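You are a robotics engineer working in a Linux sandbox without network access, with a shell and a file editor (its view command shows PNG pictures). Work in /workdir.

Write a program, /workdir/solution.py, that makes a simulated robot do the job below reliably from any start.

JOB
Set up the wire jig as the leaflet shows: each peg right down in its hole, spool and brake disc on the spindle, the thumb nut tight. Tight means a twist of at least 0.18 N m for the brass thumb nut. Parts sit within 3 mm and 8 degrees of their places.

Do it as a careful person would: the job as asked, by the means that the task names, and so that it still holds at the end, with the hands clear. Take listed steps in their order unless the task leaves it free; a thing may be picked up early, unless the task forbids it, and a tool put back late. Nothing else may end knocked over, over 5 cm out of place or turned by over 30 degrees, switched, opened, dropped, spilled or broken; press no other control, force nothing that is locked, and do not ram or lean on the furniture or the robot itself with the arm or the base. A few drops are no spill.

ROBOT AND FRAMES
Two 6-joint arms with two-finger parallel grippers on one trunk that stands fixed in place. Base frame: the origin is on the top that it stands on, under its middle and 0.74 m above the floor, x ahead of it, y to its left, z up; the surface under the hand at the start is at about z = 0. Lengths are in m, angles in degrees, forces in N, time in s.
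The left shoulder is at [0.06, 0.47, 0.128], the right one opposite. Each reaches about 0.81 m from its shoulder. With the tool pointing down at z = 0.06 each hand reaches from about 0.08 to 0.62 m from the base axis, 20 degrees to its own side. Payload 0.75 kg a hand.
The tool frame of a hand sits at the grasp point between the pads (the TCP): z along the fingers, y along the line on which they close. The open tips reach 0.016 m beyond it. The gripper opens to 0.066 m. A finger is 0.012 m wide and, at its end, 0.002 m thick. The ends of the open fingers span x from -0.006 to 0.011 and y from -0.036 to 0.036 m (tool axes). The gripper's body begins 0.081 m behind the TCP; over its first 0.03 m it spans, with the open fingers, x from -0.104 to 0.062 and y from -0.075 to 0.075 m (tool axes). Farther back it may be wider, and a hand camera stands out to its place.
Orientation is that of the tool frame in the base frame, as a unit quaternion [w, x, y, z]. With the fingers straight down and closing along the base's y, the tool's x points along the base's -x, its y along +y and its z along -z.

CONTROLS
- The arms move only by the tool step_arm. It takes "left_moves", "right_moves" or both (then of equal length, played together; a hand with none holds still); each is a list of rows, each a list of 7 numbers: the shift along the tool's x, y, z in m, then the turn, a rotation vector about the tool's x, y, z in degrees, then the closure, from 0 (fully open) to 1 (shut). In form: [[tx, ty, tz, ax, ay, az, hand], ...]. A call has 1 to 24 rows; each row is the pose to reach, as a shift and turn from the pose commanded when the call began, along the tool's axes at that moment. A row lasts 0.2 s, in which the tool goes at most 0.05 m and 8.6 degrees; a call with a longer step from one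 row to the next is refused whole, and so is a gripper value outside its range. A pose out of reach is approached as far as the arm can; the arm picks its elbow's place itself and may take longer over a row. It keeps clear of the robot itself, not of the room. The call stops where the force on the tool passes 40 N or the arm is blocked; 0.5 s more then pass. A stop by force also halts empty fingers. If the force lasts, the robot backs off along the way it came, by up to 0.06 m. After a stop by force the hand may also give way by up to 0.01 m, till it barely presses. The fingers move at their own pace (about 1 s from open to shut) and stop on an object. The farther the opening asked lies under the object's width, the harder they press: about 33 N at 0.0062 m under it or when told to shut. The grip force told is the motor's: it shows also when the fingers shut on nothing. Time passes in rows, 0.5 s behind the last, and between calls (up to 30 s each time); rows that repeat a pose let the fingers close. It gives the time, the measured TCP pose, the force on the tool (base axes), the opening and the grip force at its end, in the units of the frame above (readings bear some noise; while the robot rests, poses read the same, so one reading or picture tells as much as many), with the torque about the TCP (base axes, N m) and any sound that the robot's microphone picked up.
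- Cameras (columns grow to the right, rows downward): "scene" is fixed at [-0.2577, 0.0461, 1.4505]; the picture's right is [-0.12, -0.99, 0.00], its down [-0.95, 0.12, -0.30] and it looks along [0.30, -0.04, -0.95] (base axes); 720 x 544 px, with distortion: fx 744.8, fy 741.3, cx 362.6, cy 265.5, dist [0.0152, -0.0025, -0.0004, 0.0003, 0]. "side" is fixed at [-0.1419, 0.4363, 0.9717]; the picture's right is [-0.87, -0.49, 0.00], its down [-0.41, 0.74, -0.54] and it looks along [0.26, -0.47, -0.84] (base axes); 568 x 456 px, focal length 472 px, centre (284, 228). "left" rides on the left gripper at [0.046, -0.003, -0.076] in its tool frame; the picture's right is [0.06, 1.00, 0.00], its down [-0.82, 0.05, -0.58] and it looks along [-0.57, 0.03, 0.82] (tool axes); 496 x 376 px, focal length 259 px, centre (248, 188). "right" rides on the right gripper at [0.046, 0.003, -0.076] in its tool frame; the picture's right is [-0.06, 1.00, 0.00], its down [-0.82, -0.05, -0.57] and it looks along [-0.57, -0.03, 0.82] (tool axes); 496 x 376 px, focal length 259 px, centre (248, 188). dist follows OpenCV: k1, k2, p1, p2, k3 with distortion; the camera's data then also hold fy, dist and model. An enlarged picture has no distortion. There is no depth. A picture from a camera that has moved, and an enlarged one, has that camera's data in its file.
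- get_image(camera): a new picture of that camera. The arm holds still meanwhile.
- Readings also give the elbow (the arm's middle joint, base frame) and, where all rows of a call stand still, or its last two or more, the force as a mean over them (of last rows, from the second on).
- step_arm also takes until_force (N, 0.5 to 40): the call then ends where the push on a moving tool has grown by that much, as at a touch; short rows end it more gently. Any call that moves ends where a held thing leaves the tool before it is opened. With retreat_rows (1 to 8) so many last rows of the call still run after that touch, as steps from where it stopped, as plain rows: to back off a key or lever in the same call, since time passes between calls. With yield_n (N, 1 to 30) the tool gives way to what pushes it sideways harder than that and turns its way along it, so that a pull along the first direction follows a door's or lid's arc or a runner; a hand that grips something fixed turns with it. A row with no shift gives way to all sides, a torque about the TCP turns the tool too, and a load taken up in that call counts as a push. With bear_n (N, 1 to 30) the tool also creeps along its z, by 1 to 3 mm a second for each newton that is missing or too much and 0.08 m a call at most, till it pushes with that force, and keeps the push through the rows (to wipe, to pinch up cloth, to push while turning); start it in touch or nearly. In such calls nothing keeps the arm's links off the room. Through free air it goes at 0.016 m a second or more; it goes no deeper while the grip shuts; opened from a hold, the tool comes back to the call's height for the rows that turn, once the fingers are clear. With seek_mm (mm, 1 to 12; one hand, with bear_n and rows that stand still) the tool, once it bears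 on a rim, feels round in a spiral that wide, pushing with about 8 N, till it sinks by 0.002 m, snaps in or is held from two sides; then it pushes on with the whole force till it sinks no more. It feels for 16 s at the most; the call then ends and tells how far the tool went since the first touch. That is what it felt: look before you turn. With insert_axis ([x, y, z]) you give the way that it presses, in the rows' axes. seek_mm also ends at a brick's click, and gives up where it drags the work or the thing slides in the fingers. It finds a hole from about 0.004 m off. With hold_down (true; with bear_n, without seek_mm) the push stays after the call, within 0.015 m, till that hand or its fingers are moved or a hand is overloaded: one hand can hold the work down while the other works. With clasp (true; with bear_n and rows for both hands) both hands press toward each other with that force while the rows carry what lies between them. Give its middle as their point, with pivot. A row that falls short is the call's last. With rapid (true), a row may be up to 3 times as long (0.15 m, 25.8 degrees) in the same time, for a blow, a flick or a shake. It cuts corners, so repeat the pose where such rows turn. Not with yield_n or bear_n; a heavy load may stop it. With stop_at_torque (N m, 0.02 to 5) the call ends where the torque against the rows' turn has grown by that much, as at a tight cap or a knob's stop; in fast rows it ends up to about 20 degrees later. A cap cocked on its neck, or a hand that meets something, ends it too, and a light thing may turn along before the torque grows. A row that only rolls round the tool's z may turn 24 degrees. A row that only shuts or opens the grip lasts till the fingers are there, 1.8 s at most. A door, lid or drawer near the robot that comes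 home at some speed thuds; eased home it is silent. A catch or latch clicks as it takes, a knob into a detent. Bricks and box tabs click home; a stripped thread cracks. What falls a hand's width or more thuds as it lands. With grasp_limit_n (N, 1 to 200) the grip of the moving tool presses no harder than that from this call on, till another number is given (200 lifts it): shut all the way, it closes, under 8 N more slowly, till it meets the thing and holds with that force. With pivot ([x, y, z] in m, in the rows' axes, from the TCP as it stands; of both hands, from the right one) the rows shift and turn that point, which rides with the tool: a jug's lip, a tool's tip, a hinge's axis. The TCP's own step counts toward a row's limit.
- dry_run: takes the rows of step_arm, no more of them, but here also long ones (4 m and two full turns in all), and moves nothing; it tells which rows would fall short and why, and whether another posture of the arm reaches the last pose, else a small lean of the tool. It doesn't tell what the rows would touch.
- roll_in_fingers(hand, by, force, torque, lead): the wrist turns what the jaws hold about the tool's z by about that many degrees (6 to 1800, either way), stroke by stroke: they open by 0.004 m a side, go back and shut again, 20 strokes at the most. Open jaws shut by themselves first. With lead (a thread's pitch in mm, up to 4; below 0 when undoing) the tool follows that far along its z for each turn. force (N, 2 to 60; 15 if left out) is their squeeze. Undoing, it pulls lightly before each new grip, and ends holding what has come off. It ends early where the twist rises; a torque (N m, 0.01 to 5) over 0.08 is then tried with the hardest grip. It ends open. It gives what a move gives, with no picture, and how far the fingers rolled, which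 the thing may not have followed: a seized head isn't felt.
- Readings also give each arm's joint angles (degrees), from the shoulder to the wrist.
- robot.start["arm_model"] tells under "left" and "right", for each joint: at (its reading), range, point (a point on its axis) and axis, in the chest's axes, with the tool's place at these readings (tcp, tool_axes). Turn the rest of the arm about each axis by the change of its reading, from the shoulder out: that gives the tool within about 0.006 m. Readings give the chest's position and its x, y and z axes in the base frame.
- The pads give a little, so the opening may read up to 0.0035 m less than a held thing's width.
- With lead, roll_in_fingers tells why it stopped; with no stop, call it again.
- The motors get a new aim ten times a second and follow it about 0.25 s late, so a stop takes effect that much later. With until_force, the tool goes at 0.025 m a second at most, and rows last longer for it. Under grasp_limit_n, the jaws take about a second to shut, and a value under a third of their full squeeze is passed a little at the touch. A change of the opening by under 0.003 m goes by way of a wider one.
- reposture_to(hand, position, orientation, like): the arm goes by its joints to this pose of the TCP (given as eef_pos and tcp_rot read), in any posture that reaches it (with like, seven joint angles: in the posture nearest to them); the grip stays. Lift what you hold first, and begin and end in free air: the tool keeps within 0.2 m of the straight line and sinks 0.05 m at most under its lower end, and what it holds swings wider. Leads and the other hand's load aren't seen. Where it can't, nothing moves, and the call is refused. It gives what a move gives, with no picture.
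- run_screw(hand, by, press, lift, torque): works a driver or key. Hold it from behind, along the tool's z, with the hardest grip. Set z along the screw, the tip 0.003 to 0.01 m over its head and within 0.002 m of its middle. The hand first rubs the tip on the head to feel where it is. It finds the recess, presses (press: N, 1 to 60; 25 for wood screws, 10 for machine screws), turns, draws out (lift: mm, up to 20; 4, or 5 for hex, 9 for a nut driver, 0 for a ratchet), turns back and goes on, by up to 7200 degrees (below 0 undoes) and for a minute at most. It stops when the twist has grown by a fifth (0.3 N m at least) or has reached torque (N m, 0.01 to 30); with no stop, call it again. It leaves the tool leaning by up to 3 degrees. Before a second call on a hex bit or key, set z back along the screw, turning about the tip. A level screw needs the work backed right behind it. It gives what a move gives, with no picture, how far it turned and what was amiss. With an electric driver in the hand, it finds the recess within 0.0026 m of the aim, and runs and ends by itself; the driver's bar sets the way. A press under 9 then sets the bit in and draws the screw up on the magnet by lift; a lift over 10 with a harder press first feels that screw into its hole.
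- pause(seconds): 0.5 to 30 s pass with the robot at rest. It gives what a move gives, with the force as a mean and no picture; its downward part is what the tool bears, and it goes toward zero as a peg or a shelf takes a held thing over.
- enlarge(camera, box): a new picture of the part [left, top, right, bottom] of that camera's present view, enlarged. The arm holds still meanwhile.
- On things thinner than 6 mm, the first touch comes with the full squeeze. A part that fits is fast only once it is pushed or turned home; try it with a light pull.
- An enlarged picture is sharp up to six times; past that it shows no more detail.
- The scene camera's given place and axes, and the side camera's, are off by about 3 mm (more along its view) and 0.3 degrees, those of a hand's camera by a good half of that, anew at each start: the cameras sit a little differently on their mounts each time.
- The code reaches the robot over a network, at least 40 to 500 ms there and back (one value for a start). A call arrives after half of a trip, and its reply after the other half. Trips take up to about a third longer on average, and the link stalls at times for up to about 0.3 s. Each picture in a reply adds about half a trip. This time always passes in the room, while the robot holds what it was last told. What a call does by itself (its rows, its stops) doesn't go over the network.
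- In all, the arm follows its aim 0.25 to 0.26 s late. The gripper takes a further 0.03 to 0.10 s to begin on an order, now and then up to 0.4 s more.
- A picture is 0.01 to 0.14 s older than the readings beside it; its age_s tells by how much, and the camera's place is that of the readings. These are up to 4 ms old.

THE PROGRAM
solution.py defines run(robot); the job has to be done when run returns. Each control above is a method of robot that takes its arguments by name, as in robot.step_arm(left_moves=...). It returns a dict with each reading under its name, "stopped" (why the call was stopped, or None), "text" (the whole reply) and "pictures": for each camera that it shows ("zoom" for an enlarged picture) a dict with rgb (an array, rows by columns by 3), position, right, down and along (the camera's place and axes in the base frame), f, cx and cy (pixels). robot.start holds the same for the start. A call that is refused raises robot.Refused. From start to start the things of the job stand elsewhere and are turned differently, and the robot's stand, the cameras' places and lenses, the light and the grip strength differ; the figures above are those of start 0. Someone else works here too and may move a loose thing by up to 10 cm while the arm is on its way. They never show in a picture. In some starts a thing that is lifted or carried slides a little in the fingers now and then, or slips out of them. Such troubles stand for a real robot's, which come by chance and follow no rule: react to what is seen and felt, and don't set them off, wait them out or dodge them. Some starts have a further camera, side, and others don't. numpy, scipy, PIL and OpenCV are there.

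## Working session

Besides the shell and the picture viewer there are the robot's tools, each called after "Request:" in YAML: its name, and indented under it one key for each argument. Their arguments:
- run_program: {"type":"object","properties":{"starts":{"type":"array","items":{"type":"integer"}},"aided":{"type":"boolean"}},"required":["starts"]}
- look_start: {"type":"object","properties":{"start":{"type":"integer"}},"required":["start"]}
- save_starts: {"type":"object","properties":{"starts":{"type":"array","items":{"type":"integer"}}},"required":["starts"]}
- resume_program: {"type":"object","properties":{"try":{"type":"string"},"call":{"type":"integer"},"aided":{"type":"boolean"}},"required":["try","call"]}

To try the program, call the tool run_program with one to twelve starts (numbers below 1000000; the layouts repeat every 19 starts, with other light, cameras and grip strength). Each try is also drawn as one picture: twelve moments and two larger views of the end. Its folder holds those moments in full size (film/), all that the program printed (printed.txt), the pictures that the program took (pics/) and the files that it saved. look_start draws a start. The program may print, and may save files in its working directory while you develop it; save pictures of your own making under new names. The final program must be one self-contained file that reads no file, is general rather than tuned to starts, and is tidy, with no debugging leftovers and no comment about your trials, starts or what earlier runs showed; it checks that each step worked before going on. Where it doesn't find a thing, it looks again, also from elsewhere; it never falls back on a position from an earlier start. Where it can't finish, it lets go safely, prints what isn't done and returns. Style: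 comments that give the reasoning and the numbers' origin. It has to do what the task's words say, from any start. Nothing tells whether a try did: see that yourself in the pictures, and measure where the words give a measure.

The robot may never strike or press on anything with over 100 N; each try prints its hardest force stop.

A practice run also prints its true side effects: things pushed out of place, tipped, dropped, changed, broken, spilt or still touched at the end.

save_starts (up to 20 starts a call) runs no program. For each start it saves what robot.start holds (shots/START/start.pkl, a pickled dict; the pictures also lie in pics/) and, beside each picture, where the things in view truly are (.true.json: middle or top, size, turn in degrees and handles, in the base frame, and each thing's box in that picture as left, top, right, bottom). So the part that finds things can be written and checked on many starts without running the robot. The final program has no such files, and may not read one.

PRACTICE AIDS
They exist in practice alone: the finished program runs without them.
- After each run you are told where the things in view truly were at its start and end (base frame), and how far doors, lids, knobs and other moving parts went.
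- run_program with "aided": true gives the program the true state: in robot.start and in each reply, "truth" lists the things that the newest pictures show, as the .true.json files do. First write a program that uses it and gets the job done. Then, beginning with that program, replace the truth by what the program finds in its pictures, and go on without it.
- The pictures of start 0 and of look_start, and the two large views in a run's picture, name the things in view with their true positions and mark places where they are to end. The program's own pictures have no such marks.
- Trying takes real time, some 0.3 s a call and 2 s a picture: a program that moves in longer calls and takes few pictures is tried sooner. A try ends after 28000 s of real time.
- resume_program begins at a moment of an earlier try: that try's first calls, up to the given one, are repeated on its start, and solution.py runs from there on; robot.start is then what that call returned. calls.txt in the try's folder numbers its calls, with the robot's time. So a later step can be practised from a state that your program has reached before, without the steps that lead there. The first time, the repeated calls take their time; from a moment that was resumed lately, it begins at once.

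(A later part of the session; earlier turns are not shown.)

Request:
run_program:
  starts: [525,526,527,528,529,530,531,532,533,534,535,536]

```text
start 525: the program ran to its end; ended at 770 s after 557 calls; force stops 0; side effects: none; picture: runs/040_start525/film.png
truly, at the start (base frame, m): large black peg middle [0.327, 0.226, 0.025], turned -96.0 degrees; large black peg middle [0.366, 0.121, 0.025], turned -96.0 degrees; medium red peg middle [0.272, 0.182, 0.025], turned -96.0 degrees; medium red peg middle [0.376, 0.221, 0.025], turned -96.0 degrees; medium red peg middle [0.316, 0.127, 0.025], turned -96.0 degrees; small white peg middle [0.277, 0.232, 0.025], turned -96.0 degrees; small white peg middle [0.371, 0.171, 0.025], turned -96.0 degrees; small white peg middle [0.266, 0.132, 0.025], turned -96.0 degrees; small white peg middle [0.321, 0.176, 0.025], turned -96.0 degrees; jig wire spool middle [0.173, -0.315, 0.013], turned -64.0 degrees; brake disc middle [0.268, -0.317, 0.005], turned 180.0 degrees; brass thumb nut middle [0.281, -0.251, 0.007], turned -94.0 degrees; leaflet middle [0.487, -0.147, 0.133], turned -84.0 degrees; peg block middle [0.321, 0.176, 0.011], turned -96.0 degrees
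truly, at the end (base frame, m): large black peg middle [0.257, 0.017, 0.03], turned -110.0 degrees; large black peg middle [0.257, -0.047, 0.03], turned -97.0 degrees; medium red peg middle [0.161, -0.015, 0.03], turned -113.0 degrees; medium red peg middle [0.225, -0.079, 0.03], turned -126.0 degrees; medium red peg middle [0.225, 0.049, 0.03], turned -110.0 degrees; small white peg middle [0.225, -0.015, 0.03], turned -126.0 degrees; small white peg middle [0.289, -0.015, 0.03], turned -126.0 degrees; small white peg middle [0.193, 0.017, 0.03], turned -111.0 degrees; small white peg middle [0.193, -0.047, 0.03], turned -126.0 degrees; jig wire spool middle [0.225, -0.143, 0.031], turned -64.0 degrees; brake disc middle [0.225, -0.144, 0.049], turned -150.0 degrees; brass thumb nut middle [0.225, -0.143, 0.061], turned -98.0 degrees; brass wire spool middle [0.53, -0.545, 0.013], turned -90.0 degrees; peg block middle [0.32, 0.176, 0.011], turned -96.0 degrees; copper wire spool middle [0.56, -0.465, 0.013], turned -90.0 degrees; leaflet middle [0.487, -0.147, 0.133], turned -84.0 degrees
All parts are seen in their places, and the thumb nut is tight.

start 526: the program ran to its end; ended at 714 s after 521 calls; force stops 0; side effects: none; picture: runs/040_start526/film.png
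truly, at the start (base frame, m): large black peg middle [0.216, 0.268, 0.025], turned -88.0 degrees; large black peg middle [0.27, 0.17, 0.025], turned -88.0 degrees; medium red peg middle [0.168, 0.217, 0.025], turned -88.0 degrees; medium red peg middle [0.266, 0.27, 0.025], turned -88.0 degrees; medium red peg middle [0.22, 0.169, 0.025], turned -88.0 degrees; small white peg middle [0.166, 0.267, 0.025], turned -88.0 degrees; small white peg middle [0.268, 0.22, 0.025], turned -88.0 degrees; small white peg middle [0.17, 0.167, 0.025], turned -88.0 degrees; small white peg middle [0.218, 0.219, 0.025], turned -88.0 degrees; jig wire spool middle [0.109, -0.211, 0.013], turned 26.0 degrees; brake disc middle [0.344, -0.273, 0.005], turned -96.0 degrees; brass thumb nut middle [0.389, -0.358, 0.007], turned 58.0 degrees; brass wire spool middle [0.63, -0.545, 0.013], turned -90.0 degrees; peg block middle [0.218, 0.219, 0.011], turned -88.0 degrees; copper wire spool middle [0.66, -0.465, 0.013], turned -90.0 degrees; leaflet middle [0.535, 0.068, 0.133], turned -77.0 degrees
truly, at the end (base frame, m): large black peg middle [0.357, 0.017, 0.03], turned -103.0 degrees; large black peg middle [0.357, -0.047, 0.03], turned -88.0 degrees; medium red peg middle [0.325, 0.049, 0.03], turned -88.0 degrees; medium red peg middle [0.325, -0.079, 0.03], turned -103.0 degrees; medium red peg middle [0.261, -0.015, 0.03], turned -88.0 degrees; small white peg middle [0.325, -0.015, 0.03], turned -88.0 degrees; small white peg middle [0.389, -0.015, 0.03], turned -104.0 degrees; small white peg middle [0.293, 0.017, 0.03], turned -73.0 degrees; small white peg middle [0.293, -0.047, 0.03], turned -88.0 degrees; jig wire spool middle [0.325, -0.143, 0.031], turned -3.0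 degrees; brake disc middle [0.325, -0.143, 0.049], turned -82.0 degrees; brass thumb nut middle [0.325, -0.143, 0.061], turned 72.0 degrees; peg block middle [0.218, 0.218, 0.011], turned -88.0 degrees
Trouble: the white peg is no longer where it was.
All parts are seen in their places, and the thumb nut is tight.

start 527: the program ran to its end; ended at 901 s after 544 calls; force stops 0; side effects: none; picture: runs/040_start527/film.png
truly, at the start (base frame, m): large black peg middle [0.147, 0.326, 0.025], turned -71.0 degrees; large black peg middle [0.227, 0.247, 0.025], turned -71.0 degrees; medium red peg middle [0.116, 0.262, 0.025], turned -71.0 degrees; medium red peg middle [0.195, 0.342, 0.025], turned -71.0 degrees; medium red peg middle [0.179, 0.231, 0.025], turned -71.0 degrees; small white peg middle [0.1, 0.31, 0.025], turned -71.0 degrees; small white peg middle [0.211, 0.294, 0.025], turned -71.0 degrees; small white peg middle [0.132, 0.215, 0.025], turned -71.0 degrees; small white peg middle [0.163, 0.278, 0.025], turned -71.0 degrees; jig wire spool middle [0.112, -0.267, 0.013], turned -90.0 degrees; brake disc middle [0.337, -0.284, 0.005], turned -75.0 degrees; brass thumb nut middle [0.24, -0.27, 0.007], turned -70.0 degrees; brass wire spool middle [0.48, -0.495, 0.013], turned -90.0 degrees; copper wire spool middle [0.51, -0.415, 0.013], turned -90.0 degrees; peg block middle [0.163, 0.278, 0.011], turned -71.0 degrees
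truly, at the end (base frame, m): large black peg middle [0.207, 0.003, 0.03], turned -86.0 degrees; large black peg middle [0.207, 0.067, 0.03], turned -86.0 degrees; medium red peg middle [0.111, 0.035, 0.03], turned -85.0 degrees; medium red peg middle [0.175, 0.099, 0.03], turned -101.0 degrees; medium red peg middle [0.175, -0.029, 0.03], turned -87.0 degrees; small white peg middle [0.239, 0.035, 0.03], turned -72.0 degrees; small white peg middle [0.143, 0.003, 0.03], turned -102.0 degrees; small white peg middle [0.143, 0.067, 0.03], turned -71.0 degrees; small white peg middle [0.175, 0.035, 0.03], turned -86.0 degrees; jig wire spool middle [0.175, -0.093, 0.031], turned -90.0 degrees; brake disc middle [0.175, -0.093, 0.049], turned -30.0 degrees; brass thumb nut middle [0.175, -0.093, 0.061], turned -57.0 degrees; peg block middle [0.164, 0.278, 0.011], turned -71.0 degrees; brass wire spool middle [0.48, -0.495, 0.013], turned -90.0 degrees; copper wire spool middle [0.51, -0.415, 0.013], turned -90.0 degrees
All parts are seen in their places, and the thumb nut is tight.

start 528: the program ran to its end; ended at 654 s after 520 calls; force stops 0; side effects: none; picture: runs/040_start528/film.png
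truly, at the start (base frame, m): large black peg middle [0.405, 0.35, 0.025], turned -74.0 degrees; large black peg middle [0.481, 0.268, 0.025], turned -74.0 degrees; medium red peg middle [0.371, 0.288, 0.025], turned -74.0 degrees; medium red peg middle [0.453, 0.364, 0.025], turned -74.0 degrees; medium red peg middle [0.433, 0.254, 0.025], turned -74.0 degrees; small white peg middle [0.357, 0.336, 0.025], turned -74.0 degrees; small white peg middle [0.467, 0.316, 0.025], turned -74.0 degrees; small white peg middle [0.385, 0.24, 0.025], turned -74.0 degrees; small white peg middle [0.419, 0.302, 0.025], turned -74.0 degrees; jig wire spool middle [0.274, -0.169, 0.013], turned -24.0 degrees; brake disc middle [0.449, -0.131, 0.005], turned -94.0 degrees; brass thumb nut middle [0.474, -0.333, 0.007], turned 38.0 degrees; brass wire spool middle [0.63, -0.445, 0.013], turned -90.0 degrees; peg block middle [0.419, 0.302, 0.011], turned -74.0 degrees; copper wire spool middle [0.66, -0.365, 0.013], turned -90.0 degrees
truly, at the end (base frame, m): large black peg middle [0.357, 0.117, 0.03], turned -103.0 degrees; large black peg middle [0.357, 0.053, 0.03], turned -89.0 degrees; medium red peg middle [0.261, 0.085, 0.03], turned -104.0 degrees; medium red peg middle [0.325, 0.021, 0.03], turned -119.0 degrees; medium red peg middle [0.325, 0.149, 0.03], turned -89.0 degrees; small white peg middle [0.293, 0.117, 0.03], turned -103.0 degrees; small white peg middle [0.389, 0.085, 0.03], turned -103.0 degrees; small white peg middle [0.325, 0.085, 0.03], turned -104.0 degrees; small white peg middle [0.293, 0.053, 0.03], turned -103.0 degrees; jig wire spool middle [0.325, -0.043, 0.031], turned -24.0 degrees; brake disc middle [0.325, -0.043, 0.049], turned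 -78.0 degrees; brass thumb nut middle [0.325, -0.043, 0.061], turned 67.0 degrees; peg block middle [0.419, 0.302, 0.011], turned -74.0 degrees
All parts are seen in their places, and the thumb nut is tight.

start 529: the program ran to its end; ended at 834 s after 518 calls; force stops 0; side effects: none; picture: runs/040_start529/film.png
truly, at the start (base frame, m): large black peg middle [0.12, 0.26, 0.025], turned -102.0 degrees; large black peg middle [0.149, 0.152, 0.025], turned -102.0 degrees; medium red peg middle [0.061, 0.221, 0.025], turned -102.0 degrees; medium red peg middle [0.169, 0.25, 0.025], turned -102.0 degrees; medium red peg middle [0.1, 0.162, 0.025], turned -102.0 degrees; small white peg middle [0.071, 0.27, 0.025], turned -102.0 degrees; small white peg middle [0.159, 0.201, 0.025], turned -102.0 degrees; small white peg middle [0.051, 0.172, 0.025], turned -102.0 degrees; small white peg middle [0.11, 0.211, 0.025], turned -102.0 degrees; jig wire spool middle [0.113, -0.245, 0.013], turned -93.0 degrees; brake disc middle [0.344, -0.333, 0.005], turned 61.0 degrees; brass thumb nut middle [0.042, -0.303, 0.007], turned -139.0 degrees; brass wire spool middle [0.48, -0.545, 0.013], turned -90.0 degrees; copper wire spool middle [0.51, -0.465, 0.013], turned -90.0 degrees; leaflet middle [0.388, -0.078, 0.133], turned -89.0 degrees; peg block middle [0.11, 0.211, 0.011], turned -102.0 degrees
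truly, at the end (base frame, m): large black peg middle [0.207, 0.017, 0.03], turned -102.0 degrees; large black peg middle [0.207, -0.047, 0.03], turned -102.0 degrees; medium red peg middle [0.111, -0.015, 0.03], turned -101.0 degrees; medium red peg middle [0.175, -0.079, 0.03], turned -117.0 degrees; medium red peg middle [0.175, 0.049, 0.03], turned -86.0 degrees; small white peg middle [0.143, 0.017, 0.03], turned -86.0 degrees; small white peg middle [0.175, -0.015, 0.03], turned -101.0 degrees; small white peg middle [0.239, -0.015, 0.03], turned -86.0 degrees; small white peg middle [0.143, -0.047, 0.03], turned -102.0 degrees; jig wire spool middle [0.175, -0.143, 0.031], turned -93.0 degrees; brake disc middle [0.175, -0.143, 0.049], turned -134.0 degrees; brass thumb nut middle [0.175, -0.143, 0.061], turned 170.0 degrees; brass wire spool middle [0.48, -0.545, 0.013], turned -90.0 degrees; copper wire spool middle [0.51, -0.465, 0.013], turned -90.0 degrees; peg block middle [0.11, 0.211, 0.011], turned -101.0 degrees; leaflet middle [0.388, -0.078, 0.133], turned -89.0 degrees
All parts are seen in their places, and the thumb nut is tight.

start 530: the program ran to its end; ended at 886 s after 522 calls; force stops 0; side effects: none; picture: runs/040_start530/film.png
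truly, at the start (base frame, m): large black peg middle [0.28, 0.264, 0.025], turned -123.0 degrees; large black peg middle [0.267, 0.153, 0.025], turned -123.0 degrees; medium red peg middle [0.211, 0.249, 0.025], turned -123.0 degrees; medium red peg middle [0.322, 0.236, 0.025], turned -123.0 degrees; medium red peg middle [0.225, 0.18, 0.025], turned -123.0 degrees; small white peg middle [0.238, 0.291, 0.025], turned -123.0 degrees; small white peg middle [0.295, 0.195, 0.025], turned -123.0 degrees; small white peg middle [0.184, 0.207, 0.025], turned -123.0 degrees; small white peg middle [0.253, 0.222, 0.025], turned -123.0 degrees; jig wire spool middle [0.18, -0.176, 0.013], turned -124.0 degrees; brake disc middle [0.37, -0.25, 0.005], turned -64.0 degrees; brass thumb nut middle [0.469, -0.42, 0.007], turned -149.0 degrees; leaflet middle [0.567, 0.003, 0.133], turned -89.0 degrees; peg block middle [0.253, 0.222, 0.011], turned -123.0 degrees
truly, at the end (base frame, m): large black peg middle [0.357, -0.047, 0.03], turned -138.0 degrees; large black peg middle [0.357, 0.017, 0.03], turned -123.0 degrees; medium red peg middle [0.261, -0.015, 0.03], turned -138.0 degrees; medium red peg middle [0.325, -0.079, 0.03], turned -139.0 degrees; medium red peg middle [0.325, 0.049, 0.03], turned -123.0 degrees; small white peg middle [0.293, 0.017, 0.03], turned -138.0 degrees; small white peg middle [0.389, -0.015, 0.03], turned -138.0 degrees; small white peg middle [0.293, -0.047, 0.03], turned -123.0 degrees; small white peg middle [0.325, -0.015, 0.03], turned -124.0 degrees; jig wire spool middle [0.325, -0.143, 0.031], turned -153.0 degrees; brake disc middle [0.325, -0.143, 0.049], turned -49.0 degrees; brass thumb nut middle [0.325, -0.143, 0.061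], turned -122.0 degrees; peg block middle [0.252, 0.221, 0.011], turned -123.0 degrees
All parts are seen in their places, and the thumb nut is tight.

start 531: the program ran to its end; ended at 844 s after 514 calls; force stops 0; side effects: none; picture: runs/040_start531/film.png
truly, at the start (base frame, m): large black peg middle [0.256, 0.295, 0.025], turned -74.0 degrees; large black peg middle [0.332, 0.213, 0.025], turned -74.0 degrees; medium red peg middle [0.222, 0.233, 0.025], turned -74.0 degrees; medium red peg middle [0.304, 0.309, 0.025], turned -74.0 degrees; medium red peg middle [0.284, 0.199, 0.025], turned -74.0 degrees; small white peg middle [0.208, 0.281, 0.025], turned -74.0 degrees; small white peg middle [0.318, 0.261, 0.025], turned -74.0 degrees; small white peg middle [0.236, 0.185, 0.025], turned -74.0 degrees; small white peg middle [0.27, 0.247, 0.025], turned -74.0 degrees; jig wire spool middle [0.238, -0.257, 0.013], turned 119.0 degrees; brake disc middle [0.319, -0.3, 0.005], turned 139.0 degrees; brass thumb nut middle [0.401, -0.385, 0.007], turned 77.0 degrees; peg block middle [0.27, 0.247, 0.011], turned -74.0 degrees; leaflet middle [0.562, -0.118, 0.133], turned -87.0 degrees
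truly, at the end (base frame, m): large black peg middle [0.307, -0.047, 0.03], turned -89.0 degrees; large black peg middle [0.307, 0.017, 0.03], turned -89.0 degrees; medium red peg middle [0.211, -0.015, 0.03], turned -86.0 degrees; medium red peg middle [0.275, -0.079, 0.03], turned -119.0 degrees; medium red peg middle [0.275, 0.049, 0.03], turned -88.0 degrees; small white peg middle [0.275, -0.015, 0.03], turned -90.0 degrees; small white peg middle [0.339, -0.015, 0.03], turned -89.0 degrees; small white peg middle [0.243, 0.017, 0.03], turned -89.0 degrees; small white peg middle [0.243, -0.047, 0.03], turned -104.0 degrees; jig wire spool middle [0.275, -0.143, 0.031], turned 134.0 degrees; brake disc middle [0.275, -0.143, 0.049], turned 168.0 degrees; brass thumb nut middle [0.275, -0.143, 0.061], turned 106.0 degrees; peg block middle [0.27, 0.247, 0.011], turned -74.0 degrees; brass wire spool middle [0.58, -0.545, 0.013], turned -90.0 degrees; copper wire spool middle [0.61, -0.465, 0.013], turned -90.0 degrees
All parts are seen in their places, and the thumb nut is tight.

start 532: the program ran to its end; ended at 673 s after 515 calls; force stops 0; side effects: none; picture: runs/040_start532/film.png
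truly, at the start (base frame, m): large black peg middle [0.145, 0.293, 0.025], turned -115.0 degrees; large black peg middle [0.149, 0.181, 0.025], turned -115.0 degrees; medium red peg middle [0.078, 0.268, 0.025], turned -115.0 degrees; medium red peg middle [0.19, 0.272, 0.025], turned -115.0 degrees; medium red peg middle [0.103, 0.202, 0.025], turned -115.0 degrees; small white peg middle [0.099, 0.314, 0.025], turned -115.0 degrees; small white peg middle [0.169, 0.227, 0.025], turned -115.0 degrees; small white peg middle [0.058, 0.223, 0.025], turned -115.0 degrees; small white peg middle [0.124, 0.248, 0.025], turned -115.0 degrees; jig wire spool middle [0.017, -0.218, 0.013], turned -88.0 degrees; brake disc middle [0.195, -0.263, 0.005], turned 74.0 degrees; brass thumb nut middle [0.122, -0.251, 0.007], turned 94.0 degrees; brass wire spool middle [0.48, -0.545, 0.013], turned -90.0 degrees; copper wire spool middle [0.51, -0.465, 0.013], turned -90.0 degrees; peg block middle [0.124, 0.248, 0.011], turned -115.0 degrees
truly, at the end (base frame, m): large black peg middle [0.207, -0.047, 0.03], turned -129.0 degrees; large black peg middle [0.207, 0.017, 0.03], turned -115.0 degrees; medium red peg middle [0.175, 0.049, 0.03], turned -99.0 degrees; medium red peg middle [0.111, -0.015, 0.03], turned -145.0 degrees; medium red peg middle [0.175, -0.079, 0.03], turned -117.0 degrees; small white peg middle [0.143, -0.047, 0.03], turned -119.0 degrees; small white peg middle [0.143, 0.017, 0.03], turned -130.0 degrees; small white peg middle [0.239, -0.015, 0.03], turned -99.0 degrees; small white peg middle [0.175, -0.015, 0.03], turned -115.0 degrees; jig wire spool middle [0.175, -0.143, 0.031], turned -118.0 degrees; brake disc middle [0.175, -0.143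, 0.049], turned 89.0 degrees; brass thumb nut middle [0.175, -0.143, 0.061], turned 74.0 degrees; peg block middle [0.124, 0.248, 0.011], turned -115.0 degrees; brass wire spool middle [0.48, -0.545, 0.013], turned -90.0 degrees; copper wire spool middle [0.51, -0.465, 0.013], turned -90.0 degrees
All parts are seen in their places, and the thumb nut is tight.

start 533: the program ran to its end; ended at 854 s after 514 calls; force stops 0; side effects: none; picture: runs/040_start533/film.png
truly, at the start (base frame, m): large black peg middle [0.134, 0.288, 0.025], turned -69.0 degrees; large black peg middle [0.217, 0.213, 0.025], turned -69.0 degrees; medium red peg middle [0.105, 0.223, 0.025], turned -69.0 degrees; medium red peg middle [0.18, 0.306, 0.025], turned -69.0 degrees; medium red peg middle [0.17, 0.194, 0.025], turned -69.0 degrees; small white peg middle [0.087, 0.269, 0.025], turned -69.0 degrees; small white peg middle [0.198, 0.259, 0.025], turned -69.0 degrees; small white peg middle [0.123, 0.176, 0.025], turned -69.0 degrees; small white peg middle [0.152, 0.241, 0.025], turned -69.0 degrees; jig wire spool middle [0.061, -0.322, 0.013], turned 29.0 degrees; brake disc middle [0.253, -0.23, 0.005], turned 168.0 degrees; brass thumb nut middle [0.326, -0.271, 0.007], turned 61.0 degrees; brass wire spool middle [0.53, -0.545, 0.013], turned -90.0 degrees; copper wire spool middle [0.56, -0.465, 0.013], turned -90.0 degrees; peg block middle [0.152, 0.241, 0.011], turned -69.0 degrees
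truly, at the end (base frame, m): large black peg middle [0.257, 0.017, 0.03], turned -69.0 degrees; large black peg middle [0.257, -0.047, 0.03], turned -84.0 degrees; medium red peg middle [0.161, -0.015, 0.03], turned -68.0 degrees; medium red peg middle [0.225, -0.079, 0.03], turned -99.0 degrees; medium red peg middle [0.225, 0.049, 0.03], turned -83.0 degrees; small white peg middle [0.289, -0.015, 0.03], turned -54.0 degrees; small white peg middle [0.193, 0.017, 0.03], turned -83.0 degrees; small white peg middle [0.193, -0.047, 0.03], turned -69.0 degrees; small white peg middle [0.225, -0.015, 0.03], turned -84.0 degrees; jig wire spool middle [0.225, -0.143, 0.031], turned -1.0 degrees; brake disc middle [0.225, -0.143, 0.049], turned -177.0 degrees; brass thumb nut middle [0.225, -0.143, 0.061], turned 72.0 degrees; peg block middle [0.153, 0.241, 0.011], turned -68.0 degrees; brass wire spool middle [0.53, -0.545, 0.013], turned -90.0 degrees; copper wire spool middle [0.56, -0.465, 0.013], turned -90.0 degrees
All parts are seen in their places, and the thumb nut is tight.

start 534: the program ran to its end; ended at 735 s after 518 calls; force stops 0; side effects: none; picture: runs/040_start534/film.png
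truly, at the start (base frame, m): large black peg middle [0.212, 0.263, 0.025], turned -55.0 degrees; large black peg middle [0.31, 0.21, 0.025], turned -55.0 degrees; medium red peg middle [0.199, 0.194, 0.025], turned -55.0 degrees; medium red peg middle [0.253, 0.292, 0.025], turned -55.0 degrees; medium red peg middle [0.269, 0.181, 0.025], turned -55.0 degrees; small white peg middle [0.171, 0.235, 0.025], turned -55.0 degrees; small white peg middle [0.281, 0.251, 0.025], turned -55.0 degrees; small white peg middle [0.228, 0.153, 0.025], turned -55.0 degrees; small white peg middle [0.24, 0.222, 0.025], turned -55.0 degrees; jig wire spool middle [0.138, -0.297, 0.013], turned 58.0 degrees; brake disc middle [0.311, -0.248, 0.005], turned -176.0 degrees; brass thumb nut middle [0.294, -0.355, 0.007], turned 155.0 degrees; leaflet middle [0.55, -0.045, 0.133], turned -87.0 degrees; peg block middle [0.24, 0.222, 0.011], turned -55.0 degrees
truly, at the end (base frame, m): large black peg middle [0.357, -0.047, 0.03], turned -54.0 degrees; large black peg middle [0.357, 0.017, 0.03], turned -70.0 degrees; medium red peg middle [0.325, 0.049, 0.03], turned -55.0 degrees; medium red peg middle [0.325, -0.079, 0.03], turned -69.0 degrees; medium red peg middle [0.261, -0.015, 0.03], turned -68.0 degrees; small white peg middle [0.389, -0.015, 0.03], turned -56.0 degrees; small white peg middle [0.325, -0.015, 0.03], turned -71.0 degrees; small white peg middle [0.293, 0.017, 0.03], turned -56.0 degrees; small white peg middle [0.293, -0.047, 0.03], turned -56.0 degrees; jig wire spool middle [0.325, -0.143, 0.031], turned 44.0 degrees; brake disc middle [0.325, -0.143, 0.049], turned -177.0 degrees; brass thumb nut middle [0.325, -0.143, 0.061], turned 150.0 degrees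; peg block middle [0.24, 0.222, 0.011], turned -56.0 degrees
All parts are seen in their places, and the thumb nut is tight.

start 535: the program ran to its end; ended at 1001 s after 636 calls; force stops 0; side effects: none; picture: runs/040_start535/film.png
truly, at the start (base frame, m): large black peg middle [0.329, 0.305, 0.025], turned -78.0 degrees; large black peg middle [0.399, 0.217, 0.025], turned -78.0 degrees; medium red peg middle [0.29, 0.245, 0.025], turned -78.0 degrees; medium red peg middle [0.378, 0.315, 0.025], turned -78.0 degrees; medium red peg middle [0.35, 0.207, 0.025], turned -78.0 degrees; small white peg middle [0.28, 0.294, 0.025], turned -78.0 degrees; small white peg middle [0.388, 0.266, 0.025], turned -78.0 degrees; small white peg middle [0.322, 0.139, 0.006], turned 11.0 degrees; small white peg middle [0.339, 0.256, 0.025], turned -78.0 degrees; jig wire spool middle [0.198, -0.316, 0.013], turned 34.0 degrees; brake disc middle [0.368, -0.321, 0.005], turned 31.0 degrees; brass thumb nut middle [0.208, -0.432, 0.007], turned -78.0 degrees; peg block middle [0.339, 0.256, 0.011], turned -78.0 degrees; leaflet middle [0.543, -0.059, 0.133], turned -90.0 degrees
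truly, at the end (base frame, m): large black peg middle [0.307, 0.017, 0.03], turned -109.0 degrees; large black peg middle [0.307, -0.047, 0.03], turned -107.0 degrees; medium red peg middle [0.211, -0.015, 0.03], turned -105.0 degrees; medium red peg middle [0.275, -0.079, 0.03], turned -121.0 degrees; medium red peg middle [0.275, 0.049, 0.03], turned -96.0 degrees; small white peg middle [0.275, -0.015, 0.03], turned -94.0 degrees; small white peg middle [0.243, 0.017, 0.03], turned -124.0 degrees; small white peg middle [0.339, -0.015, 0.03], turned 141.0 degrees; small white peg middle [0.243, -0.047, 0.03], turned -108.0 degrees; jig wire spool middle [0.275, -0.143, 0.031], turned 46.0 degrees; brake disc middle [0.275, -0.143, 0.049], turned 50.0 degrees; brass thumb nut middle [0.275, -0.143, 0.061], turned -57.0 degrees; peg block middle [0.339, 0.255, 0.011], turned -78.0 degrees; brass wire spool middle [0.58, -0.545, 0.013], turned -90.0 degrees; copper wire spool middle [0.61, -0.465, 0.013], turned -90.0 degrees
Trouble: the right arm was stopped: stopped in row 3 (right hand): the held thing left the tool; the commanded pose is now the measured one.
All parts are seen in their places, and the thumb nut is tight.

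start 536: the program ran to its end; ended at 689 s after 517 calls; force stops 0; side effects: none; picture: runs/040_start536/film.png
truly, at the start (base frame, m): large black peg middle [0.204, 0.292, 0.025], turned -121.0 degrees; large black peg middle [0.196, 0.181, 0.025], turned -121.0 degrees; medium red peg middle [0.135, 0.274, 0.025], turned -121.0 degrees; medium red peg middle [0.247, 0.267, 0.025], turned -121.0 degrees; medium red peg middle [0.153, 0.206, 0.025], turned -121.0 degrees; small white peg middle [0.161, 0.317, 0.025], turned -121.0 degrees; small white peg middle [0.221, 0.224, 0.025], turned -121.0 degrees; small white peg middle [0.11, 0.231, 0.025], turned -121.0 degrees; small white peg middle [0.178, 0.249, 0.025], turned -121.0 degrees; jig wire spool middle [0.254, -0.267, 0.013], turned -134.0 degrees; brake disc middle [0.373, -0.217, 0.005], turned 152.0 degrees; brass thumb nut middle [0.451, -0.396, 0.007], turned -131.0 degrees; leaflet middle [0.534, -0.067, 0.133], turned -91.0 degrees; peg block middle [0.178, 0.249, 0.011], turned -121.0 degrees
truly, at the end (base frame, m): large black peg middle [0.307, 0.017, 0.03], turned -139.0 degrees; large black peg middle [0.307, -0.047, 0.03], turned -121.0 degrees; medium red peg middle [0.275, -0.079, 0.03], turned -120.0 degrees; medium red peg middle [0.275, 0.049, 0.03], turned -140.0 degrees; medium red peg middle [0.211, -0.015, 0.03], turned -121.0 degrees; small white peg middle [0.243, -0.047, 0.03], turned -136.0 degrees; small white peg middle [0.243, 0.017, 0.03], turned -135.0 degrees; small white peg middle [0.339, -0.015, 0.03], turned -105.0 degrees; small white peg middle [0.275, -0.015, 0.03], turned -121.0 degrees; jig wire spool middle [0.275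, -0.143, 0.031], turned -118.0 degrees; brake disc middle [0.275, -0.143, 0.049], turned 166.0 degrees; brass thumb nut middle [0.275, -0.143, 0.061], turned -103.0 degrees; peg block middle [0.179, 0.246, 0.011], turned -120.0 degrees; brass wire spool middle [0.58, -0.545, 0.013], turned -90.0 degrees; copper wire spool middle [0.61, -0.465, 0.013], turned -90.0 degrees
All parts are seen in their places, and the thumb nut is tight.
```

```bash
cd /workdir; cmp solution.py runs/040_start536/solution.py && cmp solution.py dev/final.py && echo same; cp solution.py dev/good_040.py
```

```text
same
```

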